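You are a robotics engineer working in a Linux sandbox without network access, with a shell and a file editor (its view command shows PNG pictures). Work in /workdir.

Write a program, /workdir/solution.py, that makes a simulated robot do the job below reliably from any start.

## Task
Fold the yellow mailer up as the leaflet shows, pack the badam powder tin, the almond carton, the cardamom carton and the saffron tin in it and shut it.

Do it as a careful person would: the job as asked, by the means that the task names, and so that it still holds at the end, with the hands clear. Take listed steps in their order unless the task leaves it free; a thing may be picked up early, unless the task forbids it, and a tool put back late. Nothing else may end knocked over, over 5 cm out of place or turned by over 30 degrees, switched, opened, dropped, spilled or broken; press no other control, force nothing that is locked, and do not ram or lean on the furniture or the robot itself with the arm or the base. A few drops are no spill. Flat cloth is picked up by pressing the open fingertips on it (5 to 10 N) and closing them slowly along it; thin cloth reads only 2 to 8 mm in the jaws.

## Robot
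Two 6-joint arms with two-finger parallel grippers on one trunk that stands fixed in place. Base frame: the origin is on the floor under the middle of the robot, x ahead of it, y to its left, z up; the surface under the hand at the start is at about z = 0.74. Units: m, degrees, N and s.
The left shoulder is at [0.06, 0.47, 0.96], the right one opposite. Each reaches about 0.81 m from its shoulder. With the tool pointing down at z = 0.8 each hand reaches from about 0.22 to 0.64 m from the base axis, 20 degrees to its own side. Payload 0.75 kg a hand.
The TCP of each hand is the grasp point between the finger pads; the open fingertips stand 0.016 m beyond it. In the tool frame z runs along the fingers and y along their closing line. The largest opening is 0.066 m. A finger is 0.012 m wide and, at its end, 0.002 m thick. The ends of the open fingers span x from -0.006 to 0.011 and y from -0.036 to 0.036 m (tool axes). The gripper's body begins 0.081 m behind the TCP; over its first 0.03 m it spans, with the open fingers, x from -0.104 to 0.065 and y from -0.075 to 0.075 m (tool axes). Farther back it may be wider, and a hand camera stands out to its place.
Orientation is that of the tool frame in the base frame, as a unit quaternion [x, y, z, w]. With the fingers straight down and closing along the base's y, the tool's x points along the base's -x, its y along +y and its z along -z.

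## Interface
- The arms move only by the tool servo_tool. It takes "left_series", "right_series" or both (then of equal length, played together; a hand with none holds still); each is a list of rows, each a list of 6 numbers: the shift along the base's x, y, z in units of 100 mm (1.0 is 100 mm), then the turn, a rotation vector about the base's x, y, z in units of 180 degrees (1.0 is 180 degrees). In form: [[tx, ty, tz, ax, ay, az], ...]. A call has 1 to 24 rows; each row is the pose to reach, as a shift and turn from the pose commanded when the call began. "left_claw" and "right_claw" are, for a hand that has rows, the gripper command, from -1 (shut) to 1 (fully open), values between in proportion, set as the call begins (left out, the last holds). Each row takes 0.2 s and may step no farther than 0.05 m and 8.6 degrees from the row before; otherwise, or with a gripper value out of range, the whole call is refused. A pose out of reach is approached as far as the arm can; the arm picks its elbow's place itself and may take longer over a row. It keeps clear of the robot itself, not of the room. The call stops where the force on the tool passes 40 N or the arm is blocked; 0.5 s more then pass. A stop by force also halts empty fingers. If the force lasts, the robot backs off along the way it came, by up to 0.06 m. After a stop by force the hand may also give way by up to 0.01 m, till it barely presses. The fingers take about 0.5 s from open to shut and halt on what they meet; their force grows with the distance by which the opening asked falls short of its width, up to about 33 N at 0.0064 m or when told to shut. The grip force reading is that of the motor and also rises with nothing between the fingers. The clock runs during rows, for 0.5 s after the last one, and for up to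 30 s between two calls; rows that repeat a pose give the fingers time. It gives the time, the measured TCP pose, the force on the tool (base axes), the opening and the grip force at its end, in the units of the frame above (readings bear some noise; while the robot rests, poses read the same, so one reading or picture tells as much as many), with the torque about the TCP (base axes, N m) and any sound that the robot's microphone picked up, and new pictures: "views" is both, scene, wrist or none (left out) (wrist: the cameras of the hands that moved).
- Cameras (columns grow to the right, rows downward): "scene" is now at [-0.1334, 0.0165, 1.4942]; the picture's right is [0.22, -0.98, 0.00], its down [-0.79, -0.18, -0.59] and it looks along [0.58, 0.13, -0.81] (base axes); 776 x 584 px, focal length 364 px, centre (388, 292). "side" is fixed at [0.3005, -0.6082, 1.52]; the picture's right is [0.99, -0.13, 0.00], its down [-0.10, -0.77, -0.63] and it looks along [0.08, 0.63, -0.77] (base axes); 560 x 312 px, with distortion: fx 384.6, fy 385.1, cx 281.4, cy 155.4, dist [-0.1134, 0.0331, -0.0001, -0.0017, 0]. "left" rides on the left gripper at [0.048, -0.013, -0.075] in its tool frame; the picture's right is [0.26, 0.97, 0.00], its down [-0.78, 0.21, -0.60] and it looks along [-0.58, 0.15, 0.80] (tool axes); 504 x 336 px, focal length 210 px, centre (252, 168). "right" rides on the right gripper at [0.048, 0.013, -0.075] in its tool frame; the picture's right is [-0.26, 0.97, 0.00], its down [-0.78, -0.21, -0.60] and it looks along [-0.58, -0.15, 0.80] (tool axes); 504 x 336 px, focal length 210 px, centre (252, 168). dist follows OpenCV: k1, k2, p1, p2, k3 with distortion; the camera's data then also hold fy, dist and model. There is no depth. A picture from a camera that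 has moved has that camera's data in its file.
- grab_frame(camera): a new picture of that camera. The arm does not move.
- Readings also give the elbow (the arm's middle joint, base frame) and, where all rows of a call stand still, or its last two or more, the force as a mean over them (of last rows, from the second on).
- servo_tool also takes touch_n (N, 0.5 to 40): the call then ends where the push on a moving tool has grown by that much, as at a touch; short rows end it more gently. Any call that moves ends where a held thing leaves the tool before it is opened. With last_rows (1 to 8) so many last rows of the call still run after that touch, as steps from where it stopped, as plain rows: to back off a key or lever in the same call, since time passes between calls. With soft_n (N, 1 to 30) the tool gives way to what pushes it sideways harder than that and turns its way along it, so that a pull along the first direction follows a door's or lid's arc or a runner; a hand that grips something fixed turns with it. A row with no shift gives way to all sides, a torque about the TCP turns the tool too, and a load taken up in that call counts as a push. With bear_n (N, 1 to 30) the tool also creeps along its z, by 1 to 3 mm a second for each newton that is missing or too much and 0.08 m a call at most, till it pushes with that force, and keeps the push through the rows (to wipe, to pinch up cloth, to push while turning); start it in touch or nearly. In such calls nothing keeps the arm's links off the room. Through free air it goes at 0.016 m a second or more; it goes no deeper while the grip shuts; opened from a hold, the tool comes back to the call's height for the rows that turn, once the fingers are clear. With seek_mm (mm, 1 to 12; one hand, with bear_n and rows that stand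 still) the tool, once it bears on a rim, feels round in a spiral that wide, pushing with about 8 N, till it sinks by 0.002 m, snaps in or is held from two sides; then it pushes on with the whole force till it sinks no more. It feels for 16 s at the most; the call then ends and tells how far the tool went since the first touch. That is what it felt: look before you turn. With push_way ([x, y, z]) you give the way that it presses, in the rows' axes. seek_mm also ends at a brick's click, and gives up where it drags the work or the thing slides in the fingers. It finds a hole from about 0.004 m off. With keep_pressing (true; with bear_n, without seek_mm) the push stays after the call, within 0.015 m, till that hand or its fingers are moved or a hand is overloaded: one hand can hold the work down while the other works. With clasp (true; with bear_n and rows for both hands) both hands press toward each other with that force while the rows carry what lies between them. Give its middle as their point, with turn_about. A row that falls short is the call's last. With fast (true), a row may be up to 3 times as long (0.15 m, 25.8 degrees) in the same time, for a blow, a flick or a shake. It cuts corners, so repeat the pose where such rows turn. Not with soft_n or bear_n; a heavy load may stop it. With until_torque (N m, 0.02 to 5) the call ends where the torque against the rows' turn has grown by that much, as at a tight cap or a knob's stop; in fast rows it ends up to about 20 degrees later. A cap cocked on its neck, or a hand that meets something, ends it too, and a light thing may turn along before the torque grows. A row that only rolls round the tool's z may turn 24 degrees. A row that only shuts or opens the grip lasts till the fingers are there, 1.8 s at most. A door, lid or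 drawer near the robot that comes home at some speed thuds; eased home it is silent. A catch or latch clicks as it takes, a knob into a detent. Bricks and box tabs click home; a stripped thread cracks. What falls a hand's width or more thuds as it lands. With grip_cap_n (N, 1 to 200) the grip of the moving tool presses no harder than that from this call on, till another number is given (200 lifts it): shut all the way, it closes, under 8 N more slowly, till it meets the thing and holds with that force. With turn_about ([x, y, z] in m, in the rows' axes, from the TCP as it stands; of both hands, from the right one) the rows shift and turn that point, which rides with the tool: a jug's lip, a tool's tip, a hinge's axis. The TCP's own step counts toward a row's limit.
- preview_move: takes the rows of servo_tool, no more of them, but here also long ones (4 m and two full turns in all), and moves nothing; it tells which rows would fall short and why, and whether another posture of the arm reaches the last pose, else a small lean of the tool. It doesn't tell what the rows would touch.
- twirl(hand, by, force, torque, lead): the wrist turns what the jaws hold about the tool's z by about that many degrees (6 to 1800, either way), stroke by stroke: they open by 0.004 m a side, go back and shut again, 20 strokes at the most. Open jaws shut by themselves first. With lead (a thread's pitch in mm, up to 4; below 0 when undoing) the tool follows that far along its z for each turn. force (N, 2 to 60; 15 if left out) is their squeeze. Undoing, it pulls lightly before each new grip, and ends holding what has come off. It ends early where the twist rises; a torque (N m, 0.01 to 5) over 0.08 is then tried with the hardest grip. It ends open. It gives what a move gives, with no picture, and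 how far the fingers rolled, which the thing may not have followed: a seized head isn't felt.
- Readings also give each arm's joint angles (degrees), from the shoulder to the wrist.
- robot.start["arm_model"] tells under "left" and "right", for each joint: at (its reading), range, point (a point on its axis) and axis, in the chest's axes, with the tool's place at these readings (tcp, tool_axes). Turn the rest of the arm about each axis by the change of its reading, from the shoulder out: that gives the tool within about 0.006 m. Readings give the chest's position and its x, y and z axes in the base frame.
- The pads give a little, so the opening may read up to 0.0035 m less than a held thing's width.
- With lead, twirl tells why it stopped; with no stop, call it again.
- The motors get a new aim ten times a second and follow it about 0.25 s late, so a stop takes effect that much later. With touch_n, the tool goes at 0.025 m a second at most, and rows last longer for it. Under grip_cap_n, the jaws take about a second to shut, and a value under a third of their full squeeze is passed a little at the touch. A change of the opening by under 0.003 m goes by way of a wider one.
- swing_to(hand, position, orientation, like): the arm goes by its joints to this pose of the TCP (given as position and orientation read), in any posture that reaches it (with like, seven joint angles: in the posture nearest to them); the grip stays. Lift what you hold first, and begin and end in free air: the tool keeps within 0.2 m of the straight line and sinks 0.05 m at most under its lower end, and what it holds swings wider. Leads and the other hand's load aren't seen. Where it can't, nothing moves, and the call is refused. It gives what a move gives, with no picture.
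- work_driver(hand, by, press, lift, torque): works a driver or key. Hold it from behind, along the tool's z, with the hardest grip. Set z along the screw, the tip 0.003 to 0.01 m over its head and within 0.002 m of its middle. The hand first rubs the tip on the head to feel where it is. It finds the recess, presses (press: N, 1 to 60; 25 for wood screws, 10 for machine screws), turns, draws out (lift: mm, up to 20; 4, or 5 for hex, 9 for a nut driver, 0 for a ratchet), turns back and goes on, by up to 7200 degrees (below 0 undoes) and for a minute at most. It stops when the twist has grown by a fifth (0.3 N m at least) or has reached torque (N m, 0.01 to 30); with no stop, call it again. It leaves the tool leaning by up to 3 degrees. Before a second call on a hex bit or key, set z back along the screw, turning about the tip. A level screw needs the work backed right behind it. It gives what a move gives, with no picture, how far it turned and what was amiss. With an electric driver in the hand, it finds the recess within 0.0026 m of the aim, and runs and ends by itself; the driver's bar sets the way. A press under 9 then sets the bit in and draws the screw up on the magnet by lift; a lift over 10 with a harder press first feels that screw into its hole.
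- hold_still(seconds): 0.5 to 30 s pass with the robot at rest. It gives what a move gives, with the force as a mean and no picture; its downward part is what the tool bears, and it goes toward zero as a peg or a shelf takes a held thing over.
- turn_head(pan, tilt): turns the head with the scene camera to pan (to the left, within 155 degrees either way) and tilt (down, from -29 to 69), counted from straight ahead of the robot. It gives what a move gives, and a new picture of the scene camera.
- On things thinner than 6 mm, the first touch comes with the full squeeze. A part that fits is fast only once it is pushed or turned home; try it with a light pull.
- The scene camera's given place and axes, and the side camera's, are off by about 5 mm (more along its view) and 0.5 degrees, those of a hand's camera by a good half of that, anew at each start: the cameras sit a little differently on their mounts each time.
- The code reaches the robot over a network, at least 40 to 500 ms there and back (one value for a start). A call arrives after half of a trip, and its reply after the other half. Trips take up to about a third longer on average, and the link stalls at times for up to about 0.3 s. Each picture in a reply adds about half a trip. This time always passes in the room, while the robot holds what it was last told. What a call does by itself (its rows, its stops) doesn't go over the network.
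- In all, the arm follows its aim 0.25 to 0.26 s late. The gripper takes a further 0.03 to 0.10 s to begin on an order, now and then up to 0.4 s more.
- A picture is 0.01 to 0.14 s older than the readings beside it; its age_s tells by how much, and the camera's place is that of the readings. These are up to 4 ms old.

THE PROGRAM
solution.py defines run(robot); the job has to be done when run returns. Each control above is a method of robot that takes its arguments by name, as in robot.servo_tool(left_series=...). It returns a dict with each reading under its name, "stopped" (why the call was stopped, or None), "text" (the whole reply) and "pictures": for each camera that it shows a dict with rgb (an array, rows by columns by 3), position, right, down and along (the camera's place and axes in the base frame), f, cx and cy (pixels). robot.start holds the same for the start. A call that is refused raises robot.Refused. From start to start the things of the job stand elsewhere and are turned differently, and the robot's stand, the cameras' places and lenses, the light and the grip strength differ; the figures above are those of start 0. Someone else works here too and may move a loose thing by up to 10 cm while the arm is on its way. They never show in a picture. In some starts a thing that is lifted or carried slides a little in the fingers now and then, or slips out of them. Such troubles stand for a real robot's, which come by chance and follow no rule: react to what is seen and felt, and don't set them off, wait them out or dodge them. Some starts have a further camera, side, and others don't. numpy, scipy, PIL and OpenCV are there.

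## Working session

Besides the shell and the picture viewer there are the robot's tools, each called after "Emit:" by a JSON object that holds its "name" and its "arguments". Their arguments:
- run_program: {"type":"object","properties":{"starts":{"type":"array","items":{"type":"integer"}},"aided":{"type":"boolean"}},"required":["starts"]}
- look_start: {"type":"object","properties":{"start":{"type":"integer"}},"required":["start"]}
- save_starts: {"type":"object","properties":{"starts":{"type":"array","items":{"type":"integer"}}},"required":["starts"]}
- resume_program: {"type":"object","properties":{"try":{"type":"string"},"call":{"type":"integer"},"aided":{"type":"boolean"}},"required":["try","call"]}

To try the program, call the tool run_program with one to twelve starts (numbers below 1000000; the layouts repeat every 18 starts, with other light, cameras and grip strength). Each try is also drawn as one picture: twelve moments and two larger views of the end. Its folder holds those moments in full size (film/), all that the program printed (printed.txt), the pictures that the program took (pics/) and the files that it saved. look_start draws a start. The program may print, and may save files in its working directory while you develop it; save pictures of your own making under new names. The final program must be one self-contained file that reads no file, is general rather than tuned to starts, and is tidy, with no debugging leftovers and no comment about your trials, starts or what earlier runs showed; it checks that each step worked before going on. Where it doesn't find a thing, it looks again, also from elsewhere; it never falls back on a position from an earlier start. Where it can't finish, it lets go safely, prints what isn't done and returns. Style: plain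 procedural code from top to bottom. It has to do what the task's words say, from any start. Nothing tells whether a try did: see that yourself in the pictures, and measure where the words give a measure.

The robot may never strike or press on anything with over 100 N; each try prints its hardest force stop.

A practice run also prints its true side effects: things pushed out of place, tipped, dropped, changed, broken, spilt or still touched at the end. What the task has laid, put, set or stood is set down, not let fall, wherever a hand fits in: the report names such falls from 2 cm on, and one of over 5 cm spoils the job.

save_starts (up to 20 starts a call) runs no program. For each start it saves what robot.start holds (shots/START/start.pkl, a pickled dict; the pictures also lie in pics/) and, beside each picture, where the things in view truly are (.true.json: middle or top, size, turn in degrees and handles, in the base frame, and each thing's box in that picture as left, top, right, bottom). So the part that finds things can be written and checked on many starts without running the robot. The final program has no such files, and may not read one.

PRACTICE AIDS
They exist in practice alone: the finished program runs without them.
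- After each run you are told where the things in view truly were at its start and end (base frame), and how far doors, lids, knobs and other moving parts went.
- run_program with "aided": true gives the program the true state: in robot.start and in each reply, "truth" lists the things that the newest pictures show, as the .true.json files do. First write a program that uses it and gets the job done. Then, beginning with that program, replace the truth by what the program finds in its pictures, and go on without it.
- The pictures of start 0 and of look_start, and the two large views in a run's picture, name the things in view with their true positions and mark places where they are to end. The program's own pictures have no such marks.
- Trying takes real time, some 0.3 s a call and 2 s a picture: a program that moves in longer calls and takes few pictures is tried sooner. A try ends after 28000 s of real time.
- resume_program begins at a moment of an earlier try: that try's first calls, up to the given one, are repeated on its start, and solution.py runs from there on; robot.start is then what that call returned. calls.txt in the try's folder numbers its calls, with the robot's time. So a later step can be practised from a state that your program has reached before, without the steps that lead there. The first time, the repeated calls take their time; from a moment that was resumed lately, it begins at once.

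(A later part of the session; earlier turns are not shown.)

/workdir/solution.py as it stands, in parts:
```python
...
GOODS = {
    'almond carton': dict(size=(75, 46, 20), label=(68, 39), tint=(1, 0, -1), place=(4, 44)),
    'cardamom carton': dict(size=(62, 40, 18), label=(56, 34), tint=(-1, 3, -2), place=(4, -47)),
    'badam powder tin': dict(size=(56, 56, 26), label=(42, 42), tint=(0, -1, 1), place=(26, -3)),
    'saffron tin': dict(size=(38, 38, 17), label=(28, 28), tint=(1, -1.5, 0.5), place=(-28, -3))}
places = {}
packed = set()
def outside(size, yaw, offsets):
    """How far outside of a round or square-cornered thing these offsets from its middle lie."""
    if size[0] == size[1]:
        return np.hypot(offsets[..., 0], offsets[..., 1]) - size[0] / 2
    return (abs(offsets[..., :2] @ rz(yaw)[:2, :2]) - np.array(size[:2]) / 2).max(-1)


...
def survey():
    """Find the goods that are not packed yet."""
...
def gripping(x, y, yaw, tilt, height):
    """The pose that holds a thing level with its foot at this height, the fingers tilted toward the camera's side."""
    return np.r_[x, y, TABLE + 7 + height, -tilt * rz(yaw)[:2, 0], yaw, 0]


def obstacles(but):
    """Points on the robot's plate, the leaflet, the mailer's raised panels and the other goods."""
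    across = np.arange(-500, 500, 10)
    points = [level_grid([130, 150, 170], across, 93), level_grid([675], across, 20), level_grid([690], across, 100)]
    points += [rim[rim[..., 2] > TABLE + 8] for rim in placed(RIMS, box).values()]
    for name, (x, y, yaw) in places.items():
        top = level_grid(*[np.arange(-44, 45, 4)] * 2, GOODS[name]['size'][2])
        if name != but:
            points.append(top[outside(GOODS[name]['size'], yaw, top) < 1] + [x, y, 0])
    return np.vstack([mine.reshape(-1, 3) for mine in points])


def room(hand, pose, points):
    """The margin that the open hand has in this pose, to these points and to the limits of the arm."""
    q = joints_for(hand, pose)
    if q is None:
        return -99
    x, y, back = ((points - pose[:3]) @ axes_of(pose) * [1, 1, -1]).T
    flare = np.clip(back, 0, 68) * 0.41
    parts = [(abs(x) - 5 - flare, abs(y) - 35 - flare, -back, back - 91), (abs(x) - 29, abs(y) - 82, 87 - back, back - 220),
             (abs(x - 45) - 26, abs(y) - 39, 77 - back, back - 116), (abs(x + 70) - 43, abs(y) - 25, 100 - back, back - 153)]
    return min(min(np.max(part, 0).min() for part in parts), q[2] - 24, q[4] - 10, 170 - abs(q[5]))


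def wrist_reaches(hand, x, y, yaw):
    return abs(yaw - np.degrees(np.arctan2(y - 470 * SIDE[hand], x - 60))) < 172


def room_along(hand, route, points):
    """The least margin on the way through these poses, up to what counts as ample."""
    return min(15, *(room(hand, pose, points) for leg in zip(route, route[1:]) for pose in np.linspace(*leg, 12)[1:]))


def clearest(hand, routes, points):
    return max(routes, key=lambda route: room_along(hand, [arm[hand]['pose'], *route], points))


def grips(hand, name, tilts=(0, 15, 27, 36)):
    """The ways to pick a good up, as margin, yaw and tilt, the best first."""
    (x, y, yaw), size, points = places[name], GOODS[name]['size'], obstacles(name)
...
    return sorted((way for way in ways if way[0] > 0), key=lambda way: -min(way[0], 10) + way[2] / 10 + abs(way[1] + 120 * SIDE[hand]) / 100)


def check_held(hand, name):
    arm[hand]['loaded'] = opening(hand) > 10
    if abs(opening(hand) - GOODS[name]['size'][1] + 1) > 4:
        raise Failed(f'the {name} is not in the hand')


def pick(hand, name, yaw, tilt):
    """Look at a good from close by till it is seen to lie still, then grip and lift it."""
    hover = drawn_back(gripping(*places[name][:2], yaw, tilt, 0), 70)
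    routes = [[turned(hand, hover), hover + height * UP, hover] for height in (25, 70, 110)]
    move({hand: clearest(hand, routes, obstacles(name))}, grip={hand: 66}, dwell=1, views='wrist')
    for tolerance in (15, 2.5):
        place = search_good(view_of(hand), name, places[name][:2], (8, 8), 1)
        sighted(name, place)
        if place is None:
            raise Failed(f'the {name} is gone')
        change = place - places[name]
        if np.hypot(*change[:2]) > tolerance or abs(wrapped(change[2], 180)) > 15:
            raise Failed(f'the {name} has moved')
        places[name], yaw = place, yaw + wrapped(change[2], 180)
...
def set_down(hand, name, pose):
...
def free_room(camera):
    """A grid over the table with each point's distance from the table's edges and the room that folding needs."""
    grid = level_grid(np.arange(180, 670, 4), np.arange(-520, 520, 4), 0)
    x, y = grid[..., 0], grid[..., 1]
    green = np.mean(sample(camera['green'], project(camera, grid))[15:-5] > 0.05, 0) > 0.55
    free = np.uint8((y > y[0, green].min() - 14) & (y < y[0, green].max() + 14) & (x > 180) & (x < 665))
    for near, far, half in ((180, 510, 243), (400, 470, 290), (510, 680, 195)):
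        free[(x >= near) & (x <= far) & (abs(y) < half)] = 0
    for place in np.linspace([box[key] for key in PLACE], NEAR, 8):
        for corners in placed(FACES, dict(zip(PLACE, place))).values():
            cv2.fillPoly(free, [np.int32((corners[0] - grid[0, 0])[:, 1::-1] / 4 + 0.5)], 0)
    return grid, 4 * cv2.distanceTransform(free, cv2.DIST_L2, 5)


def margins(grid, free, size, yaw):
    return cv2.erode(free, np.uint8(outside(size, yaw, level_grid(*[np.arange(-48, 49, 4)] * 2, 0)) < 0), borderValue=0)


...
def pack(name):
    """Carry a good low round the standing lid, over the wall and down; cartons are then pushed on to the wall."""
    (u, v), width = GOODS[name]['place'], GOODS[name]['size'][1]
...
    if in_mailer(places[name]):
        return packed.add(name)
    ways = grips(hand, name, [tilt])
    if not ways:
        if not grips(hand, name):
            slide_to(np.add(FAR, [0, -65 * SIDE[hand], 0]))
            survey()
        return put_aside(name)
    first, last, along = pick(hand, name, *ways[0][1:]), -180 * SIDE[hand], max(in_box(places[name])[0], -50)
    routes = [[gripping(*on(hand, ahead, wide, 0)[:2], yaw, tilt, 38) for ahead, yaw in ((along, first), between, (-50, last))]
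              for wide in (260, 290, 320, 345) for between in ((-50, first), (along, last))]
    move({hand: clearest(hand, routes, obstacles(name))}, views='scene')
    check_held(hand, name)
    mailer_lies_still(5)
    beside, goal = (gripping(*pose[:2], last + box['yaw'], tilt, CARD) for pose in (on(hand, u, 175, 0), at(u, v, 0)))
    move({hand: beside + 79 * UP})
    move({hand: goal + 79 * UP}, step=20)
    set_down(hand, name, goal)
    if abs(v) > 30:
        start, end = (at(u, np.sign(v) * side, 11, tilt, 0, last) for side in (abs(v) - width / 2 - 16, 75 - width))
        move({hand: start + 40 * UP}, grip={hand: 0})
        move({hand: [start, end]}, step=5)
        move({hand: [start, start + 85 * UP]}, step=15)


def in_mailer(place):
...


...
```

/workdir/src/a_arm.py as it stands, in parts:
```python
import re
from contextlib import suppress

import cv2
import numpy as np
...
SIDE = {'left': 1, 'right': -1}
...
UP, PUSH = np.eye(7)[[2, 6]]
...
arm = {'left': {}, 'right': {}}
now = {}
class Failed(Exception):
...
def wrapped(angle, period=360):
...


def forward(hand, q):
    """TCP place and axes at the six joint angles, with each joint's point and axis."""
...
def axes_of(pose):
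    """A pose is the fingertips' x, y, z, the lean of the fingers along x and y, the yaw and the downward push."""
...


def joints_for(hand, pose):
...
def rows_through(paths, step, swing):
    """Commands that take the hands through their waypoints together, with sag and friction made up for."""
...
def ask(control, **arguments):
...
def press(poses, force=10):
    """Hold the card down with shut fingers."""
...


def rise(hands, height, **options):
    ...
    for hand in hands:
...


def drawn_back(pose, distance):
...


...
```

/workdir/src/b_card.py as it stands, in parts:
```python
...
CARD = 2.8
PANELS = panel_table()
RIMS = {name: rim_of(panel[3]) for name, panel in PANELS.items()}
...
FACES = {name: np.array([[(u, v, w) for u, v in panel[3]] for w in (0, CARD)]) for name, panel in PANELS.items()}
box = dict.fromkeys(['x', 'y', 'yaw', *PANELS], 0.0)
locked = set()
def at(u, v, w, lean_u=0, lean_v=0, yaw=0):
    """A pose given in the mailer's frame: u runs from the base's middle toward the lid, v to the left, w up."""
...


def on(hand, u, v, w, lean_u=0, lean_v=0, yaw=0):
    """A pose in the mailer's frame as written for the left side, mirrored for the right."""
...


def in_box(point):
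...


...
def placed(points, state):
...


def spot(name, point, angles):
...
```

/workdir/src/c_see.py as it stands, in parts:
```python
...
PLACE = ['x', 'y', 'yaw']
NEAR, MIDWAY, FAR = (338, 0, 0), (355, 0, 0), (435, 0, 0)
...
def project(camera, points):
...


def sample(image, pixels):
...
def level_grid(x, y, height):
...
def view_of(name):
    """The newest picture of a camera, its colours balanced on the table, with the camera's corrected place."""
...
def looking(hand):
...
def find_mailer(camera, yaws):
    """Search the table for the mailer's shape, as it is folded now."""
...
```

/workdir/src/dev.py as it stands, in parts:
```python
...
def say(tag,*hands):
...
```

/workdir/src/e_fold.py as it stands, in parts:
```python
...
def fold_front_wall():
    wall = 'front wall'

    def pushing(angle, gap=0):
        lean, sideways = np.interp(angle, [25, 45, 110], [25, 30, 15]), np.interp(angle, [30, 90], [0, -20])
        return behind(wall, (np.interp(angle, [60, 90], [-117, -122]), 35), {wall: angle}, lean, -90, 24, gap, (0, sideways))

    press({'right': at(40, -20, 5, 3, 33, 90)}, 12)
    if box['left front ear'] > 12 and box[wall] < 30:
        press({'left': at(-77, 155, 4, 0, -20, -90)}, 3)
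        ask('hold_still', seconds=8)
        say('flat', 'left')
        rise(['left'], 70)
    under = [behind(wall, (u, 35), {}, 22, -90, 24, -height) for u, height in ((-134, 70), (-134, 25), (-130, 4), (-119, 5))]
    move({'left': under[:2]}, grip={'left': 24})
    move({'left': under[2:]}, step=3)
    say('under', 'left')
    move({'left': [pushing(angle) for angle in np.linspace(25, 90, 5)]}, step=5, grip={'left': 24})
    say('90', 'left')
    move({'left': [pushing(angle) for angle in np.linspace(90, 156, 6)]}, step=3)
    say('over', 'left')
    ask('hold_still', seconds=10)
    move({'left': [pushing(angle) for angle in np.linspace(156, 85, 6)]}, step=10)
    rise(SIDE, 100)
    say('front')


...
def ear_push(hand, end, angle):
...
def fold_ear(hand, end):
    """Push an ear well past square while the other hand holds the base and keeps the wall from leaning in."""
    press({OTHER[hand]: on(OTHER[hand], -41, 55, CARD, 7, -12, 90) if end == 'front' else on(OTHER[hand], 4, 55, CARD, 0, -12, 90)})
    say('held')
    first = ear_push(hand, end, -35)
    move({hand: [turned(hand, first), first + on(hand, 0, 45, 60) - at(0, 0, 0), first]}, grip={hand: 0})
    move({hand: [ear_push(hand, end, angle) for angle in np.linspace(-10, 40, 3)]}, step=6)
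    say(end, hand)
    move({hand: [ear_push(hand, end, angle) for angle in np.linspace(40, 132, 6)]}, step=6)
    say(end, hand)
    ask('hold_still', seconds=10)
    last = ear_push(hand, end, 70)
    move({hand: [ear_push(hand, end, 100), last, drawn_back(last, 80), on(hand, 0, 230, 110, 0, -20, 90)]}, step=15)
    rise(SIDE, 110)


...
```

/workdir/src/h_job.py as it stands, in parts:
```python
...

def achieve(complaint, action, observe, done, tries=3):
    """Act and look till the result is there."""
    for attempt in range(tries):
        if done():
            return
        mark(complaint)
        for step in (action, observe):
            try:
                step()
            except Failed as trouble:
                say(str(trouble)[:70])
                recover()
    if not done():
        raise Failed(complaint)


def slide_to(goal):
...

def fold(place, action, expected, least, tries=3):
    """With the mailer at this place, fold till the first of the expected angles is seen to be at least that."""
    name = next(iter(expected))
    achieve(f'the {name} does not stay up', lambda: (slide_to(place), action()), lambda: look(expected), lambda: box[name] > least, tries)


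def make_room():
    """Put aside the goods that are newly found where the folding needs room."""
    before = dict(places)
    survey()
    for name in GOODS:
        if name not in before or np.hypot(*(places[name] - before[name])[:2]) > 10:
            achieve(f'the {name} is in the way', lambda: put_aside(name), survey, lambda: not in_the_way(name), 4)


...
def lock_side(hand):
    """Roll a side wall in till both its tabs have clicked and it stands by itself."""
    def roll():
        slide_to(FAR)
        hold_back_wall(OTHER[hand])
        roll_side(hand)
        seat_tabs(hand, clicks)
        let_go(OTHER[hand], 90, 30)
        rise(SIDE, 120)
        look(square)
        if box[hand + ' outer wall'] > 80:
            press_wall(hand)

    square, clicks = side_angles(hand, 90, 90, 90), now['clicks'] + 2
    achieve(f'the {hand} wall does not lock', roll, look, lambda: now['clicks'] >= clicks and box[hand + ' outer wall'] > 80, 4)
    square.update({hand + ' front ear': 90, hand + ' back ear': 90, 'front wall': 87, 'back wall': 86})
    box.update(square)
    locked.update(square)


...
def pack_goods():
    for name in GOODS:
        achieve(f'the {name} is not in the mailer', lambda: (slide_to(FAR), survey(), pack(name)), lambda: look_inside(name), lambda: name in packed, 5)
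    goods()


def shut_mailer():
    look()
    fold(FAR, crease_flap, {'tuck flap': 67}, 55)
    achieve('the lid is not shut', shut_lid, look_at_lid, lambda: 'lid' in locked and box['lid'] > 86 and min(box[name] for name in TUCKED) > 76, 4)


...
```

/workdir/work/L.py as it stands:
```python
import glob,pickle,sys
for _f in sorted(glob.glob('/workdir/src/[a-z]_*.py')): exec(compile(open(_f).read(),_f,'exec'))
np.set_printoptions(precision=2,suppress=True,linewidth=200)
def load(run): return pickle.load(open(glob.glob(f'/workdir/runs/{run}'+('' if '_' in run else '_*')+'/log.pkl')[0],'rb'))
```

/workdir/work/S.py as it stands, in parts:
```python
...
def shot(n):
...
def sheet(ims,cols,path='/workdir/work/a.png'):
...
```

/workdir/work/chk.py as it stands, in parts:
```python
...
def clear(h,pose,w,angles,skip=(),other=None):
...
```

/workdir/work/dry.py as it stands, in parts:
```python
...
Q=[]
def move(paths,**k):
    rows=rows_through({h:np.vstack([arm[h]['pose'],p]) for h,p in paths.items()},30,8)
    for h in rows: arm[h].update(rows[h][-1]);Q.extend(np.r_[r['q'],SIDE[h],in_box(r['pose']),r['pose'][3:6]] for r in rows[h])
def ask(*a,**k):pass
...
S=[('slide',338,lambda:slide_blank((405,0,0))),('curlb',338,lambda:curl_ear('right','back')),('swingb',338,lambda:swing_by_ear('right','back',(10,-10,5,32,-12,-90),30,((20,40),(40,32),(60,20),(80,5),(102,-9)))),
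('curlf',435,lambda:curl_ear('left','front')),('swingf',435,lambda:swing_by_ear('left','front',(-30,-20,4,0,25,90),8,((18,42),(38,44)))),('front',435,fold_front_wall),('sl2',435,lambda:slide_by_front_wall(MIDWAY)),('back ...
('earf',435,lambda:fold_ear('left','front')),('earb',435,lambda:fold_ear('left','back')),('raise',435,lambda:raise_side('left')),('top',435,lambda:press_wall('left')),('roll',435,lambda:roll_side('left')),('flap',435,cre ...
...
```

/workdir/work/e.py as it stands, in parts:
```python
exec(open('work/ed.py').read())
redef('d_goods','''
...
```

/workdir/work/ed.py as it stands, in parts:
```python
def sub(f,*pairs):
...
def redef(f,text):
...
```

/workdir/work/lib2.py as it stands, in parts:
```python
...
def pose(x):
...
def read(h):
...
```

```bash
cd /workdir && python3 - <<'E'
exec(open('work/ed.py').read())
sub('e_fold',("""    if box['left front ear'] > 12 and box[wall] < 30:
        press({'left': at(-77, 155, 4, 0, -20, -90)}, 3)
        ask('hold_still', seconds=8)
        say('flat', 'left')
        rise(['left'], 70)
""",""),("first = ear_push(hand, end, -35)","first = ear_push(hand, end, np.clip(1.3 * box[f'{hand} {end} ear'] - 18, -58, -35))"),
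("np.linspace(90, 156, 6)","np.linspace(90, 154, 6)"),("np.linspace(156, 85, 6)","np.linspace(154, 85, 6)"))
sub('h_job',("observe, done, tries=3","observe, done, tries=4"),("least, tries=3","least, tries=4"),("in_the_way(name), 4)","in_the_way(name))"),("> 80, 4)","> 80)"),("> 76, 4)","> 76)"),("name in packed, 5)","name in packed, 7)"))
sub('d_goods',("place=(4, 44)","place=(4, 44), tilt=15"),("place=(4, -47)","place=(4, -47), tilt=15"),("place=(26, -3)","place=(26, -3), tilt=27"),("place=(-28, -3))}","place=(-28, -3), tilt=3)}\nSTANDING = {**dict(zip(PLACE, FAR)), **{name: 89 for name in PANELS if 'wall' in name or 'ear' in name}}"),
("def obstacles(but):","def obstacles(but, state=box):"),("placed(RIMS, box).values()]","placed(RIMS, state).values()]"),
("q[2] - 24, q[4]","69 - q[1], q[2] - 24, q[4]"),
("""    for near, far, half in ((180, 510, 243), (400, 470, 290), (510, 680, 195)):
        free[(x >= near) & (x <= far) & (abs(y) < half)] = 0
    for place in np.linspace([box[key] for key in PLACE], NEAR, 8):
        for corners in placed(FACES, dict(zip(PLACE, place))).values():
            cv2.fillPoly(free, [np.int32((corners[0] - grid[0, 0])[:, 1::-1] / 4 + 0.5)], 0)
""","""    if 'right outer wall' not in locked:
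        for near, far, half in ((180, 510, 243), (400, 470, 290)):
            free[(x >= near) & (x <= far) & (abs(y) < half)] = 0
        for place in np.linspace([box[key] for key in PLACE], NEAR, 8):
            for corners in placed(FACES, dict(zip(PLACE, place))).values():
                cv2.fillPoly(free, [np.int32((corners[0] - grid[0, 0])[:, 1::-1] / 4 + 0.5)], 0)
"""),("& (x > 180) & (x < 665))","& (abs(y) > 194) & (x > 180) & (x < 665))"),
("""    hand, tilt = 'left' if places[name][1] > 0 else 'right', max(0.55 * (u + 23), 3)
""","""    hand, tilt = hand_for(places[name]), GOODS[name]['tilt']
"""),
("""    ways = grips(hand, name, [tilt])
    if not ways:
        if not grips(hand, name):
            slide_to(np.add(FAR, [0, -65 * SIDE[hand], 0]))
            survey()
        return put_aside(name)
""","""    ways = grips(name, places[name], obstacles(name), [tilt])
    if not ways:
        return set_free(name)
"""))
redef('d_goods','''
def wrist_reaches(hand, x, y, yaw):
    return abs(yaw - np.degrees(np.arctan2(y - 470 * SIDE[hand], x - 60))) < 172
def hand_for(place):
    return 'left' if place[1] > 0 else 'right'
def grips(name, place, points, tilts=(0, 15, 27, 36)):
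    """The ways to pick a good up from this place, as margin, yaw and tilt, the best first."""
    (x, y, yaw), hand, size = place, hand_for(place), GOODS[name]['size']
    yaws = [a for a in yaw + np.arange(-540, 541, 180 if size[0] > size[1] else 15) if -230 < a * SIDE[hand] < 170 and wrist_reaches(hand, x, y, a)]
    ways = [(min(room(hand, drawn_back(gripping(x, y, a, tilt, 0), back), points) for back in (0, 70)), a, tilt) for a in yaws for tilt in tilts]
    return sorted((way for way in ways if way[0] > 0), key=lambda way: -min(way[0], 10) + way[2] / 10 + abs(way[1] + 120 * SIDE[hand]) / 100)
def in_the_way(name):
    grid, free = free_room(view_of('scene'))
    i, j = np.int32((places[name][:2] - grid[0, 0, :2]) / 4 + 0.5)
    return margins(free, GOODS[name]['size'], places[name][2])[i, j] < 4
def free_spots(name):
    """The places outside of the room that folding needs where a good could lie, the best first."""
    size, (x, y, yaw), spots = GOODS[name]['size'], places[name], []
    grid, free = free_room(view_of('scene'))
    reach = np.hypot(grid[..., 0] - 60, abs(grid[..., 1]) - 470)
    for end in (0, 45, 90, 135) if size[0] > size[1] else (0,):
        margin = margins(free, size, end) * (grid[..., 1] * y > 0)
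        cost = np.hypot(grid[..., 0] - x, grid[..., 1] - y) / 40 + np.maximum(abs(reach - 420) - 110, 0) / 8 - np.minimum(margin, 24)
        spots += [(c, *point[:2], end) for c, point in zip(cost[margin >= 8], grid[margin >= 8])]
    return [spot[1:] for spot in sorted(spots)]
def put_aside(name):
    """Move a good to a free spot, if possible to one where it is easy to grip once the mailer stands."""
    good, hand, points, later = GOODS[name], hand_for(places[name]), obstacles(name), obstacles(name, STANDING)
    ways, spots = grips(name, places[name], points)[:4], free_spots(name)
    for choosy, (x, y, end) in product((True, False) if ways else (), spots):
        if outside(good['size'], end, points - [x, y, 0]).min() < (32 if choosy else 20):
            continue
        if choosy and not any(way[0] > 5 for way in grips(name, (x, y, end), later, [good['tilt']])):
            continue
        for margin, yaw, tilt in ways:
            goal = gripping(x, y, yaw + wrapped(end - places[name][2], 180), tilt, 0)
            route = [gripping(*places[name][:2], yaw, tilt, 38), goal + 38 * UP, goal]
            if wrist_reaches(hand, x, y, goal[5]) and room(hand, goal, points) > 5 and room_along(hand, route, points) > 0:
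                pick(hand, name, yaw, tilt)
                move({hand: goal + 38 * UP})
                return set_down(hand, name, goal)
    raise Failed(f'there is no way to put the {name} aside')
def set_free(name):
    """Move a good that cannot be gripped for packing where it lies, or else what stands too close to it."""
    near = [other for other in GOODS if other not in packed | {name} and np.hypot(*(places[other] - places[name])[:2]) < 95]
    movable = [other for other in (name, *near) if grips(other, places[other], obstacles(other))]
    if not movable:
        slide_to(np.add(FAR, [-25, -60 * np.sign(places[name][1]), 0]))
        survey()
    put_aside(movable[0] if movable else name)
''')
sub('d_goods',("def margins(grid, free,","def margins(free,"))
sub('a_arm',("from contextlib import suppress\n","from contextlib import suppress\nfrom itertools import product\n"))
E
cat work/S.py | head -20; ls shots | tr '\n' ' '; ls shots/0 shots/0/pics
```

```text
exec(open('/workdir/work/L.py').read())
import json
from PIL import Image
def shot(n):
    s=pickle.load(open(f'/workdir/shots/{n}/start.pkl','rb'));now['reply']=s;T={}
    for f in glob.glob(f'/workdir/shots/{n}/pics/*.true.json'):
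        j=json.load(open(f));T.update({t['name']:t for t in (j if isinstance(j,list) else j['things'])})
    for h in SIDE: arm[h].update(errors=np.zeros(15))
    now.update({'head error':np.zeros(6),'gains':{},'pictures':s['pictures']})
    return s,T
def sheet(ims,cols,path='/workdir/work/a.png'):
    h,w=ims[0].shape[:2];o=np.zeros((h*((len(ims)+cols-1)//cols),w*cols,3),np.uint8)
    for k,i in enumerate(ims): o[h*(k//cols):h*(k//cols+1),w*(k%cols):w*(k%cols+1)]=i if i.ndim==3 else i[...,None]
    Image.fromarray(o).save(path)
0 1 10 11 12 13 14 15 16 17 2 3 4 5 6 7 8 9 shots/0:
pics
start.pkl

shots/0/pics:
000_left.json
000_left.png
000_left.true.json
000_right.json
000_right.png
000_right.true.json
000_scene.json
000_scene.png
000_scene.true.json
000_side.json
000_side.png
000_side.true.json
```

```bash
cd /workdir && cat > work/plan.py <<'E'
exec(open('/workdir/work/S.py').read())
import time
def say(t,*a):
    if 'the ' in str(t): LOGS.append(t[:44])
def sighted(*a):pass
def mark(*a):pass
def goods():pass
def move(paths,**k):
    rows=rows_through({h:np.vstack([arm[h]['pose'],p]) for h,p in paths.items()},30,8)
    for h in rows: arm[h].update(rows[h][-1])
def ask(*a,**k):pass
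def check_held(*a):pass
def search_good(c,name,*a):return TRUE[name].copy()
def mailer_lies_still(t):pass
def slide_to(g): box.update(zip(PLACE,np.add(g,rng.uniform(-1,1,3)*[10,8,3])))
def recover():pass
def survey():
    for n in GOODS: places[n]=TRUE[n]+np.r_[rng.normal(size=2),0]
    for h in SIDE:
        arm[h].update(pose=np.array([340,420*SIDE[h],950,0,0,0,0.]),play=np.zeros(6));q=joints_for(h,arm[h]['pose']);arm[h].update(q=q,sent=forward(h,q)[:2])
_pick=pick
def pick(h,n,yaw,t):
    if n in SHOVE:
        SHOVE.remove(n)
        for k in range(200):
            a=rng.uniform(0,7);p=TRUE[n]+np.r_[rng.uniform(50,100)*np.array([np.cos(a),np.sin(a)]),0]
            pts=np.vstack([obstacles(n),*placed(RIMS,box).values()])
            if outside(GOODS[n]['size'],p[2],pts-p).min()>10 and abs(p[1])>150 and EDGE[0]+30<p[1]<EDGE[1]-30 and 220<p[0]<640: TRUE[n]=p;LOGS.append('shove %s'%p.round());raise Failed('')
    now['yaw']=_pick(h,n,yaw,t);return now['yaw']
def set_down(h,n,pose):
    move({h:pose});move({h:pose+88*UP});TRUE[n]=np.r_[pose[:2],(TRUE[n][2]+pose[5]-now['yaw'])%180*('cart' in n)]
    if not in_mailer(TRUE[n]): LOGS.append('%s>%s'%(n[:3],TRUE[n].round().astype(int)))
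def look_inside(n):
    if in_mailer(TRUE[n]): packed.add(n)
_view=view_of
rng=np.random.default_rng(int(sys.argv[1]));np.set_printoptions(precision=0)
for n in range(18):
    s,T=shot(n);CAM=_view('scene');view_of=lambda c:CAM;LOGS=[];places.clear();packed.clear();locked.clear()
    TRUE={g:np.array([T[g]['centre'][0]*1000,T[g]['centre'][1]*1000,T[g]['yaw']%180*('cart' in g)]) for g in GOODS}
    box.update(dict.fromkeys(box,0.));box.update(zip(PLACE,NEAR));find_mailer(CAM,range(-45,45,3))
    g,f=free_room(CAM);ys=g[...,1][f>0];EDGE=ys.min(),ys.max()
    SHOVE=[list(GOODS)[rng.integers(4)]] if int(sys.argv[1]) else []
    for h in SIDE: arm[h]['errors']=np.load('/workdir/work/errors.npy')[rng.integers(40)]
    t=time.time();r='ok'
    try:
        make_room();box.update(STANDING);locked.add('right outer wall');LOGS.append('|');pack_goods()
    except Failed as e: r='FAIL '+str(e)
    if r!='ok' or not int(sys.argv[1]) or len(LOGS)>6: print(n,EDGE[1],r,*LOGS[:9],'%.0fs'%(time.time()-t))
E
python3 work/plan.py 0
```

```text
0 360.0 ok alm>[340 284   0] bad>[516 292   0] saf>[ 504 -312    0] | 1s
1 412.0 ok car>[ 444 -328    0] bad>[516 288   0] saf>[ 544 -264    0] | 1s
2 404.0 ok alm>[528 284   0] car>[ 508 -292   90] saf>[ 360 -280    0] | 1s
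3 424.0 ok car>[ 552 -272  135] | 1s
4 424.0 ok alm>[548 268 135] | 1s
5 304.0 ok alm>[568 264   0] bad>[320 272   0] | 1s
6 424.0 ok alm>[356 300  90] car>[ 520 -280    0] | 1s
7 420.0 ok alm>[548 268 135] | 1s
8 412.0 ok alm>[436 332   0] car>[ 308 -280    0] | saf>[ 576 -352    0] 1s
9 320.0 ok alm>[552 264  90] bad>[308 280   0] | 1s
10 324.0 ok alm>[528 284   0] bad>[356 284   0] | 1s
11 368.0 ok alm>[528 284   0] bad>[352 288   0] | 1s
12 424.0 ok | alm>[544 256   0] 1s
13 424.0 ok bad>[352 288   0] saf>[ 544 -264    0] | 1s
14 412.0 ok | 1s
15 412.0 ok alm>[444 332   0] saf>[ 544 -264    0] | 1s
16 412.0 ok | 1s
17 408.0 ok | 1s
```

```bash
cd /workdir && (for k in 1 2 3 4 5; do python3 work/plan.py $k; done > /tmp/p1.txt & for k in 6 7 8 9 10; do python3 work/plan.py $k; done > /tmp/p2.txt; wait); cat /tmp/p1.txt /tmp/p2.txt | cut -c1-260
```

```text
Traceback (most recent call last):
  File "/workdir/work/plan.py", line 46, in <module>
    make_room();box.update(STANDING);locked.add('right outer wall');LOGS.append('|');pack_goods()
                                                                                     ~~~~~~~~~~^^
  File "/workdir/src/h_job.py", line 118, in pack_goods
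    achieve(f'the {name} is not in the mailer', lambda: (slide_to(FAR), survey(), pack(name)), lambda: look_inside(name), lambda: name in packed, 7)
    ~~~~~~~^^^^^^^^^^^^^^^^^^^^^^^^^^^^^^^^^^^^^^^^^^^^^^^^^^^^^^^^^^^^^^^^^^^^^^^^^^^^^^^^^^^^^^^^^^^^^^^^^^^^^^^^^^^^^^^^^^^^^^^^^^^^^^^^^^^^^^^^^
  File "/workdir/src/h_job.py", line 24, in achieve
    step()
    ~~~~^^
  File "/workdir/src/h_job.py", line 118, in <lambda>
    achieve(f'the {name} is not in the mailer', lambda: (slide_to(FAR), survey(), pack(name)), lambda: look_inside(name), lambda: name in packed, 7)
                                                                                  ~~~~^^^^^^
  File "/workdir/src/d_goods.py", line 223, in pack
    first, last, along = pick(hand, name, *ways[0][1:]), -180 * SIDE[hand], max(in_box(places[name])[0], -50)
                         ~~~~^^^^^^^^^^^^^^^^^^^^^^^^^^
  File "/workdir/work/plan.py", line 27, in pick
    pts=np.vstack([obstacles(n),*placed(RIMS,box).values()])
ValueError: all the input arrays must have same number of dimensions, but the array at index 0 has 2 dimension(s) and the array at index 1 has 3 dimension(s)
Traceback (most recent call last):
  File "/workdir/work/plan.py", line 46, in <module>
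    make_room();box.update(STANDING);locked.add('right outer wall');LOGS.append('|');pack_goods()
                                                                                     ~~~~~~~~~~^^
  File "/workdir/src/h_job.py", line 118, in pack_goods
    achieve(f'the {name} is not in the mailer', lambda: (slide_to(FAR), survey(), pack(name)), lambda: look_inside(name), lambda: name in packed, 7)
    ~~~~~~~^^^^^^^^^^^^^^^^^^^^^^^^^^^^^^^^^^^^^^^^^^^^^^^^^^^^^^^^^^^^^^^^^^^^^^^^^^^^^^^^^^^^^^^^^^^^^^^^^^^^^^^^^^^^^^^^^^^^^^^^^^^^^^^^^^^^^^^^^
  File "/workdir/src/h_job.py", line 24, in achieve
    step()
    ~~~~^^
  File "/workdir/src/h_job.py", line 118, in <lambda>
    achieve(f'the {name} is not in the mailer', lambda: (slide_to(FAR), survey(), pack(name)), lambda: look_inside(name), lambda: name in packed, 7)
                                                                                  ~~~~^^^^^^
  File "/workdir/src/d_goods.py", line 223, in pack
    first, last, along = pick(hand, name, *ways[0][1:]), -180 * SIDE[hand], max(in_box(places[name])[0], -50)
                         ~~~~^^^^^^^^^^^^^^^^^^^^^^^^^^
  File "/workdir/work/plan.py", line 27, in pick
    pts=np.vstack([obstacles(n),*placed(RIMS,box).values()])
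ValueError: all the input arrays must have same number of dimensions, but the array at index 0 has 2 dimension(s) and the array at index 1 has 3 dimension(s)
Traceback (most recent call last):
  File "/workdir/work/plan.py", line 46, in <module>
    make_room();box.update(STANDING);locked.add('right outer wall');LOGS.append('|');pack_goods()
    ~~~~~~~~~^^
  File "/workdir/src/h_job.py", line 55, in make_room
    achieve(f'the {name} is in the way', lambda: put_aside(name), survey, lambda: not in_the_way(name))
    ~~~~~~~^^^^^^^^^^^^^^^^^^^^^^^^^^^^^^^^^^^^^^^^^^^^^^^^^^^^^^^^^^^^^^^^^^^^^^^^^^^^^^^^^^^^^^^^^^^^
  File "/workdir/src/h_job.py", line 24, in achieve
    step()
    ~~~~^^
  File "/workdir/src/h_job.py", line 55, in <lambda>
    achieve(f'the {name} is in the way', lambda: put_aside(name), survey, lambda: not in_the_way(name))
                                                 ~~~~~~~~~^^^^^^
  File "/workdir/src/d_goods.py", line 198, in put_aside
    pick(hand, name, yaw, tilt)
    ~~~~^^^^^^^^^^^^^^^^^^^^^^^
  File "/workdir/work/plan.py", line 27, in pick
    pts=np.vstack([obstacles(n),*placed(RIMS,box).values()])
ValueError: all the input arrays must have same number of dimensions, but the array at index 0 has 2 dimension(s) and the array at index 1 has 3 dimension(s)
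Traceback (most recent call last):
  File "/workdir/work/plan.py", line 46, in <module>
    make_room();box.update(STANDING);locked.add('right outer wall');LOGS.append('|');pack_goods()
    ~~~~~~~~~^^
  File "/workdir/src/h_job.py", line 55, in make_room
    achieve(f'the {name} is in the way', lambda: put_aside(name), survey, lambda: not in_the_way(name))
    ~~~~~~~^^^^^^^^^^^^^^^^^^^^^^^^^^^^^^^^^^^^^^^^^^^^^^^^^^^^^^^^^^^^^^^^^^^^^^^^^^^^^^^^^^^^^^^^^^^^
  File "/workdir/src/h_job.py", line 24, in achieve
    step()
    ~~~~^^
  File "/workdir/src/h_job.py", line 55, in <lambda>
    achieve(f'the {name} is in the way', lambda: put_aside(name), survey, lambda: not in_the_way(name))
                                                 ~~~~~~~~~^^^^^^
  File "/workdir/src/d_goods.py", line 198, in put_aside
    pick(hand, name, yaw, tilt)
    ~~~~^^^^^^^^^^^^^^^^^^^^^^^
  File "/workdir/work/plan.py", line 27, in pick
    pts=np.vstack([obstacles(n),*placed(RIMS,box).values()])
ValueError: all the input arrays must have same number of dimensions, but the array at index 0 has 2 dimension(s) and the array at index 1 has 3 dimension(s)
Traceback (most recent call last):
  File "/workdir/work/plan.py", line 46, in <module>
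    make_room();box.update(STANDING);locked.add('right outer wall');LOGS.append('|');pack_goods()
    ~~~~~~~~~^^
  File "/workdir/src/h_job.py", line 55, in make_room
    achieve(f'the {name} is in the way', lambda: put_aside(name), survey, lambda: not in_the_way(name))
    ~~~~~~~^^^^^^^^^^^^^^^^^^^^^^^^^^^^^^^^^^^^^^^^^^^^^^^^^^^^^^^^^^^^^^^^^^^^^^^^^^^^^^^^^^^^^^^^^^^^
  File "/workdir/src/h_job.py", line 24, in achieve
    step()
    ~~~~^^
  File "/workdir/src/h_job.py", line 55, in <lambda>
    achieve(f'the {name} is in the way', lambda: put_aside(name), survey, lambda: not in_the_way(name))
                                                 ~~~~~~~~~^^^^^^
  File "/workdir/src/d_goods.py", line 198, in put_aside
    pick(hand, name, yaw, tilt)
    ~~~~^^^^^^^^^^^^^^^^^^^^^^^
  File "/workdir/work/plan.py", line 27, in pick
    pts=np.vstack([obstacles(n),*placed(RIMS,box).values()])
ValueError: all the input arrays must have same number of dimensions, but the array at index 0 has 2 dimension(s) and the array at index 1 has 3 dimension(s)
Traceback (most recent call last):
  File "/workdir/work/plan.py", line 46, in <module>
    make_room();box.update(STANDING);locked.add('right outer wall');LOGS.append('|');pack_goods()
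    ~~~~~~~~~^^
  File "/workdir/src/h_job.py", line 55, in make_room
    achieve(f'the {name} is in the way', lambda: put_aside(name), survey, lambda: not in_the_way(name))
    ~~~~~~~^^^^^^^^^^^^^^^^^^^^^^^^^^^^^^^^^^^^^^^^^^^^^^^^^^^^^^^^^^^^^^^^^^^^^^^^^^^^^^^^^^^^^^^^^^^^
  File "/workdir/src/h_job.py", line 24, in achieve
    step()
    ~~~~^^
  File "/workdir/src/h_job.py", line 55, in <lambda>
    achieve(f'the {name} is in the way', lambda: put_aside(name), survey, lambda: not in_the_way(name))
                                                 ~~~~~~~~~^^^^^^
  File "/workdir/src/d_goods.py", line 198, in put_aside
    pick(hand, name, yaw, tilt)
    ~~~~^^^^^^^^^^^^^^^^^^^^^^^
  File "/workdir/work/plan.py", line 27, in pick
    pts=np.vstack([obstacles(n),*placed(RIMS,box).values()])
ValueError: all the input arrays must have same number of dimensions, but the array at index 0 has 2 dimension(s) and the array at index 1 has 3 dimension(s)
Traceback (most recent call last):
  File "/workdir/work/plan.py", line 46, in <module>
    make_room();box.update(STANDING);locked.add('right outer wall');LOGS.append('|');pack_goods()
    ~~~~~~~~~^^
  File "/workdir/src/h_job.py", line 55, in make_room
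    achieve(f'the {name} is in the way', lambda: put_aside(name), survey, lambda: not in_the_way(name))
    ~~~~~~~^^^^^^^^^^^^^^^^^^^^^^^^^^^^^^^^^^^^^^^^^^^^^^^^^^^^^^^^^^^^^^^^^^^^^^^^^^^^^^^^^^^^^^^^^^^^
  File "/workdir/src/h_job.py", line 24, in achieve
    step()
    ~~~~^^
  File "/workdir/src/h_job.py", line 55, in <lambda>
    achieve(f'the {name} is in the way', lambda: put_aside(name), survey, lambda: not in_the_way(name))
                                                 ~~~~~~~~~^^^^^^
  File "/workdir/src/d_goods.py", line 198, in put_aside
    pick(hand, name, yaw, tilt)
    ~~~~^^^^^^^^^^^^^^^^^^^^^^^
  File "/workdir/work/plan.py", line 27, in pick
    pts=np.vstack([obstacles(n),*placed(RIMS,box).values()])
ValueError: all the input arrays must have same number of dimensions, but the array at index 0 has 2 dimension(s) and the array at index 1 has 3 dimension(s)
Traceback (most recent call last):
  File "/workdir/work/plan.py", line 46, in <module>
    make_room();box.update(STANDING);locked.add('right outer wall');LOGS.append('|');pack_goods()
                                                                                     ~~~~~~~~~~^^
  File "/workdir/src/h_job.py", line 118, in pack_goods
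    achieve(f'the {name} is not in the mailer', lambda: (slide_to(FAR), survey(), pack(name)), lambda: look_inside(name), lambda: name in packed, 7)
    ~~~~~~~^^^^^^^^^^^^^^^^^^^^^^^^^^^^^^^^^^^^^^^^^^^^^^^^^^^^^^^^^^^^^^^^^^^^^^^^^^^^^^^^^^^^^^^^^^^^^^^^^^^^^^^^^^^^^^^^^^^^^^^^^^^^^^^^^^^^^^^^^
  File "/workdir/src/h_job.py", line 24, in achieve
    step()
    ~~~~^^
  File "/workdir/src/h_job.py", line 118, in <lambda>
    achieve(f'the {name} is not in the mailer', lambda: (slide_to(FAR), survey(), pack(name)), lambda: look_inside(name), lambda: name in packed, 7)
                                                                                  ~~~~^^^^^^
  File "/workdir/src/d_goods.py", line 223, in pack
    first, last, along = pick(hand, name, *ways[0][1:]), -180 * SIDE[hand], max(in_box(places[name])[0], -50)
                         ~~~~^^^^^^^^^^^^^^^^^^^^^^^^^^
  File "/workdir/work/plan.py", line 27, in pick
    pts=np.vstack([obstacles(n),*placed(RIMS,box).values()])
ValueError: all the input arrays must have same number of dimensions, but the array at index 0 has 2 dimension(s) and the array at index 1 has 3 dimension(s)
Traceback (most recent call last):
  File "/workdir/work/plan.py", line 46, in <module>
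    make_room();box.update(STANDING);locked.add('right outer wall');LOGS.append('|');pack_goods()
    ~~~~~~~~~^^
  File "/workdir/src/h_job.py", line 55, in make_room
    achieve(f'the {name} is in the way', lambda: put_aside(name), survey, lambda: not in_the_way(name))
    ~~~~~~~^^^^^^^^^^^^^^^^^^^^^^^^^^^^^^^^^^^^^^^^^^^^^^^^^^^^^^^^^^^^^^^^^^^^^^^^^^^^^^^^^^^^^^^^^^^^
  File "/workdir/src/h_job.py", line 24, in achieve
    step()
    ~~~~^^
  File "/workdir/src/h_job.py", line 55, in <lambda>
    achieve(f'the {name} is in the way', lambda: put_aside(name), survey, lambda: not in_the_way(name))
                                                 ~~~~~~~~~^^^^^^
  File "/workdir/src/d_goods.py", line 198, in put_aside
    pick(hand, name, yaw, tilt)
    ~~~~^^^^^^^^^^^^^^^^^^^^^^^
  File "/workdir/work/plan.py", line 27, in pick
    pts=np.vstack([obstacles(n),*placed(RIMS,box).values()])
ValueError: all the input arrays must have same number of dimensions, but the array at index 0 has 2 dimension(s) and the array at index 1 has 3 dimension(s)
Traceback (most recent call last):
  File "/workdir/work/plan.py", line 46, in <module>
    make_room();box.update(STANDING);locked.add('right outer wall');LOGS.append('|');pack_goods()
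    ~~~~~~~~~^^
  File "/workdir/src/h_job.py", line 55, in make_room
    achieve(f'the {name} is in the way', lambda: put_aside(name), survey, lambda: not in_the_way(name))
    ~~~~~~~^^^^^^^^^^^^^^^^^^^^^^^^^^^^^^^^^^^^^^^^^^^^^^^^^^^^^^^^^^^^^^^^^^^^^^^^^^^^^^^^^^^^^^^^^^^^
  File "/workdir/src/h_job.py", line 24, in achieve
    step()
    ~~~~^^
  File "/workdir/src/h_job.py", line 55, in <lambda>
    achieve(f'the {name} is in the way', lambda: put_aside(name), survey, lambda: not in_the_way(name))
                                                 ~~~~~~~~~^^^^^^
  File "/workdir/src/d_goods.py", line 198, in put_aside
    pick(hand, name, yaw, tilt)
    ~~~~^^^^^^^^^^^^^^^^^^^^^^^
  File "/workdir/work/plan.py", line 27, in pick
    pts=np.vstack([obstacles(n),*placed(RIMS,box).values()])
ValueError: all the input arrays must have same number of dimensions, but the array at index 0 has 2 dimension(s) and the array at index 1 has 3 dimension(s)
```

```bash
cd /workdir; sed -i 's/\*placed(RIMS,box).values()\]/*[r[:,0] for r in placed(RIMS,box).values()]]/' work/plan.py && (for k in 1 2 3 4 5; do python3 work/plan.py $k; done > /tmp/p1.txt 2>&1 & for k in 6 7 8 9 10; do python3 work/plan.py $k; done > /tmp/p2.txt 2>&1; wait); cat /tmp/p1.txt /tmp/p2.txt | cut -c1-200 | head -24
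```

```text
(no output)
```

```bash
cd /workdir && sed -i 's/len(LOGS)>6/len(LOGS)>5/' work/plan.py && python3 work/plan.py 3 2>&1 | cut -c1-200 | head -5; python3 - <<'E' 2>&1 | tail -20
exec(open('work/L.py').read())
for d in sorted(glob.glob('runs/086*')):
    L=load(d[5:]);P={};ev=[]
    for l in L:
        held=any(l['state']['arm'][h].get('loaded') for h in SIDE)
        for t in l['r'].get('truth') or []:
            if t['name'] in GOODS:
                p=np.array(t['centre'])*1000
                if t['name'] in P and not held and np.linalg.norm(p-P[t['name']])>12 and abs(p[1])>100: ev.append('%d %s %s>%s %s'%(l['n'],t['name'][:4],P[t['name']][:2].round(),p[:2].round(),l['tag'][4:24]))
                P[t['name']]=p
    if ev: print(d[-3:],*ev[:4],sep=' | ')
E
```

```text
212 | 188 bada [580. 297.]>[579. 280.] left back ear does n
214 | 201 almo [539. 326.]>[510. 334.] left back ear does n
306 | 216 bada [533. 288.]>[512. 293.] left back ear does n
307 | 222 bada [510. 290.]>[442. 288.] left back ear does n
308 | 20 almo [505. 246.]>[543. 298.] almond carton is in  | 257 almo [544. 297.]>[522. 306.] left back ear does n
310 | 33 card [ 411. -322.]>[ 459. -343.] cardamom carton is i | 198 almo [555. 265.]>[543. 272.] left back ear does n
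313 | 186 almo [549. 268.]>[525. 276.] left back ear does n
315 | 339 card [ 509. -418.]>[ 526. -418.] cardamom carton is n | 340 card [ 526. -418.]>[ 609. -414.] cardamom carton is n
316 | 191 card [ 580. -293.]>[ 561. -299.] right back ear does 
318 | 175 card [ 538. -276.]>[ 522. -283.] right back ear does  | 199 almo [561. 273.]>[539. 281.] left back ear does n
```

```bash
cd /workdir && python3 - <<'E' 2>&1 | tail -30
s=open('work/dry.py').read()
s=s[:s.index('rng=np.random')].replace("Q.extend(np.r_[r['q'],SIDE[h],in_box(r['pose']),r['pose'][3:6]] for r in rows[h])","Q.extend((h,r['pose']) for r in rows[h])")
s+='''
def gap(pose,points):
    x, y, back = ((points - pose[:3]) @ axes_of(pose) * [1, 1, -1]).T
    flare = np.clip(back, 0, 68) * 0.41
    parts = [(abs(x) - 5 - flare, abs(y) - 26 - flare, -back, back - 91), (abs(x) - 25, abs(y) - 78, 91 - back, back - 220),
             (abs(x - 45) - 22, abs(y) - 35, 81 - back, back - 112), (abs(x + 70) - 39, abs(y) - 21, 104 - back, back - 149)]
    return np.array([np.max(p,0) for p in parts])
G=level_grid(np.arange(184,665,4),np.arange(-420,421,4),26).reshape(-1,3);X,Y=G[:,0],abs(G[:,1])
G=G[(Y>198)&~((X<514)&(Y<247))&~((X>396)&(X<474)&(Y<294))]
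def sweep(name,x,f):
    box.update(x=x,y=0,yaw=0);box.update({'back wall':46 if name=='back' else 78,'front wall':78});Q.clear()
    for h in SIDE:
        arm[h].update(errors=np.zeros(15),pose=looking(h),play=np.zeros(6));q_=joints_for(h,looking(h));arm[h].update(q=q_,sent=forward(h,q_)[:2])
    f();g=np.array([gap(p,G) for h,p in Q]);i,k,j=np.unravel_index(g.argmin(),g.shape);hit=G[g.min((0,1))<4]
    print(name,'%.0f'%g.min(),'part',k,G[j][:2],in_box(Q[i][1]).round(),Q[i][1][3:6].round(),(hit.min(0)[:2],hit.max(0)[:2]) if len(hit) else '')
'''
open('work/sweep.py','w').write(s)
exec(s)
for name,x,f in S[:13]: sweep(name,x,f)
E
```

```text
slide 72 part 2 [224. 248.] [-68.  90.   4.] [  7. -20. -90.] 
curlb 45 part 1 [ 368. -280.] [  96. -152.   42.] [ 0. 28.  0.] 
swingb -6 part 2 [ 396. -252.] [  65. -141.   35.] [ -2.  59. 106.] (array([ 360., -276.]), array([ 520., -216.]))
curlf 45 part 1 [272. 280.] [-96. 152.  42.] [  0. -28.   0.] 
swingf 1 part 1 [300. 248.] [-100.  132.   26.] [  9. -48.   4.] (array([296., 248.]), array([344., 252.]))
front 73 part 2 [ 516. -200.] [ 40. -20.   5.] [ 3. 33. 90.] 
sl2 65 part 3 [ 196. -248.] [-80. -69.  67.] [ 11.  22. -88.] 
back -1 part 1 [ 256. -248.] [ -70. -128.   75.] [ 12.  74. -36.] (array([ 248., -268.]), array([ 260., -248.]))
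earf 41 part 3 [272. 300.] [-100.  141.   26.] [  8. -20.  90.] 
earb -13 part 3 [556. 292.] [100. 141.  26.] [-12. -50.  90.] (array([456., 268.]), array([576., 324.]))
raise 7 part 0 [396. 272.] [-10. 208.  16.] [  0. -32.   0.] 
top 83 part 0 [432. 328.] [-10. 215. 140.] [  0. -14. -43.] 
roll 16 part 0 [388. 248.] [-32. 225.  66.] [ 10. -38.   0.] 
```

```bash
cd /workdir && python3 - <<'E' 2>&1 | tail -30
exec(open('work/sweep.py').read())
box.update(x=435,y=0,yaw=0);arm['left']['errors']=np.zeros(15)
def dense(name):
    o=np.float32(PANELS[name][3]);g=np.mgrid[o[:,0].min():o[:,0].max():4,o[:,1].min():o[:,1].max():4].reshape(2,-1).T
    g=[p for p in g if cv2.pointPolygonTest(o,(float(p[0]),float(p[1])),False)>=0]
    return np.vstack([np.c_[g,np.full(len(g),CARD)],RIMS[name][:,1]])
D={n:dense(n) for n in ('lid','left lid wing','tuck flap')}
M=np.vstack([p for bw in (80,88) for p in placed(D,{**box,'back wall':bw}).values()])
for h,lv,lu in ((96,(-50,-50,-42),(-12,26)),(96,(-42,-44,-42),(-12,26)),(100,(-43,-45,-42),(-12,26)),(100,(-43,-43,-42),(-6,26)),(102,(-45,-45,-42),(-6,26))):
    print(h,lv,lu)
    out=[]
    for a in (-35,-10,15,40,58,77,95,114,132):
        u,v,w=spot('left back ear',np.array([h,151,-2]),{'back wall':81,'left back ear':a})
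        p=on('left',u,v,w,np.interp(a,[0,110],lu),np.interp(a,[0,50,110],lv),90);q=joints_for('left',p)
        out.append('%d:%.0f/%.0f/%.0f,%.0f'%(a,gap(p,G).min(),gap(p,M)[1:].min(),q[2],q[4]))
    print('  ',*out)
E
```

```text
96 (-50, -50, -42) (-12, 26)
   -35:-13/10/64,67 -10:-12/15/72,65 15:-9/15/84,57 40:-5/9/96,47 58:-1/12/103,39 77:7/17/107,31 95:14/7/109,25 114:17/8/109,20 132:22/0/105,19
96 (-42, -44, -42) (-12, 26)
   -35:0/-1/61,67 -10:2/5/69,64 15:4/5/82,55 40:7/1/95,43 58:8/12/102,35 77:12/13/106,28 95:16/6/109,23 114:17/8/109,20 132:22/0/105,19
100 (-43, -45, -42) (-12, 26)
   -35:1/0/61,67 -10:3/5/70,65 15:5/5/83,56 40:8/2/95,44 58:10/11/102,36 77:14/15/106,29 95:18/5/109,23 114:20/8/109,20 132:24/-0/105,19
100 (-43, -43, -42) (-6, 26)
   -35:3/-1/70,59 -10:4/4/77,57 15:8/5/88,49 40:11/1/98,39 58:13/15/104,32 77:16/13/107,26 95:19/5/109,22 114:20/8/109,20 132:24/-0/105,19
102 (-45, -45, -42) (-6, 26)
   -35:1/1/70,59 -10:2/8/77,57 15:6/8/88,50 40:8/4/99,40 58:11/15/104,34 77:15/14/108,27 95:20/6/109,23 114:21/7/109,20 132:25/0/105,19
```

```bash
cd /workdir && python3 - <<'E' 2>&1 | tail -30
exec(open('work/sweep.py').read())
box.update(x=435,y=0,yaw=0);arm['left']['errors']=np.zeros(15)
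def dense(name):
    o=np.float32(PANELS[name][3]);g=np.mgrid[o[:,0].min():o[:,0].max():4,o[:,1].min():o[:,1].max():4].reshape(2,-1).T
    g=[p for p in g if cv2.pointPolygonTest(o,(float(p[0]),float(p[1])),False)>=0]
    return np.vstack([np.c_[g,np.full(len(g),CARD)],RIMS[name][:,1]])
D={n:dense(n) for n in ('lid','left lid wing','tuck flap')}
M=np.vstack([p for bw in (80,88) for p in placed(D,{**box,'back wall':bw}).values()])
for h,lv,lu,yw in ((101,(-47,-47,-42),(-6,26),90),(101,(-47,-47,-42),(-6,26),70),(101,(-47,-47,-42),(-6,26),110),(101,(-47,-47,-42),(-12,26),70),(101,(-47,-47,-42),(-12,26),110),(101,(-47,-47,-42),(-12,26),120)):
    out=[]
    for a in (-35,-10,15,40,58,77):
        u,v,w=spot('left back ear',np.array([h,151,-2]),{'back wall':81,'left back ear':a})
        p=on('left',u,v,w,np.interp(a,[0,110],lu),np.interp(a,[0,50,110],lv),np.interp(a,[0,60],[yw,90]));q=joints_for('left',p)
        out.append('%d:%.0f/%.0f/%.0f'%(a,gap(p,G).min(),gap(p,M)[1:].min(),q[5]))
    print(lu,yw,*out)
E
```

```text
(-6, 26) 90 -35:-3/4/76 -10:-2/10/73 15:1/10/65 40:4/6/53 58:7/15/43 77:13/15/32
(-6, 26) 70 -35:-3/7/56 -10:-1/9/53 15:1/8/50 40:4/7/46 58:8/16/42 77:13/15/32
(-6, 26) 110 -35:-1/9/96 -10:1/7/92 15:2/10/80 40:4/7/59 58:7/15/44 77:13/15/32
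(-12, 26) 70 -35:-6/9/62 -10:-4/11/59 15:0/7/56 40:4/4/52 58:7/12/48 77:13/16/37
(-12, 26) 110 -35:-1/16/102 -10:1/7/98 15:2/8/86 40:4/7/65 58:7/11/50 77:13/16/37
(-12, 26) 120 -35:-0/15/112 -10:1/14/108 15:4/7/93 40:4/8/68 58:7/11/50 77:13/16/37
```

```bash
cd /workdir && python3 - <<'E' 2>&1 | tail -12
exec(open('work/S.py').read())
ims=[]
for n in (5,9,10):
    s,T=shot(n);C=view_of('scene');box.update(dict.fromkeys(box,0.));box.update(zip(PLACE,NEAR));find_mailer(C,range(-45,45,3))
    g=level_grid(np.arange(700,140,-2),np.arange(420,60,-2),0);im=np.clip(sample(C['rgb'],project(C,g))*1.5,0,255).astype(np.uint8).copy()
    for y in (243,300): im[::4,(420-y)//2]=255,0,0
    for x in (180,250,510,665): im[(700-x)//2,::4]=255,0,0
    ims.append(im)
sheet(ims,3)
E
```

```text
(no output)
```

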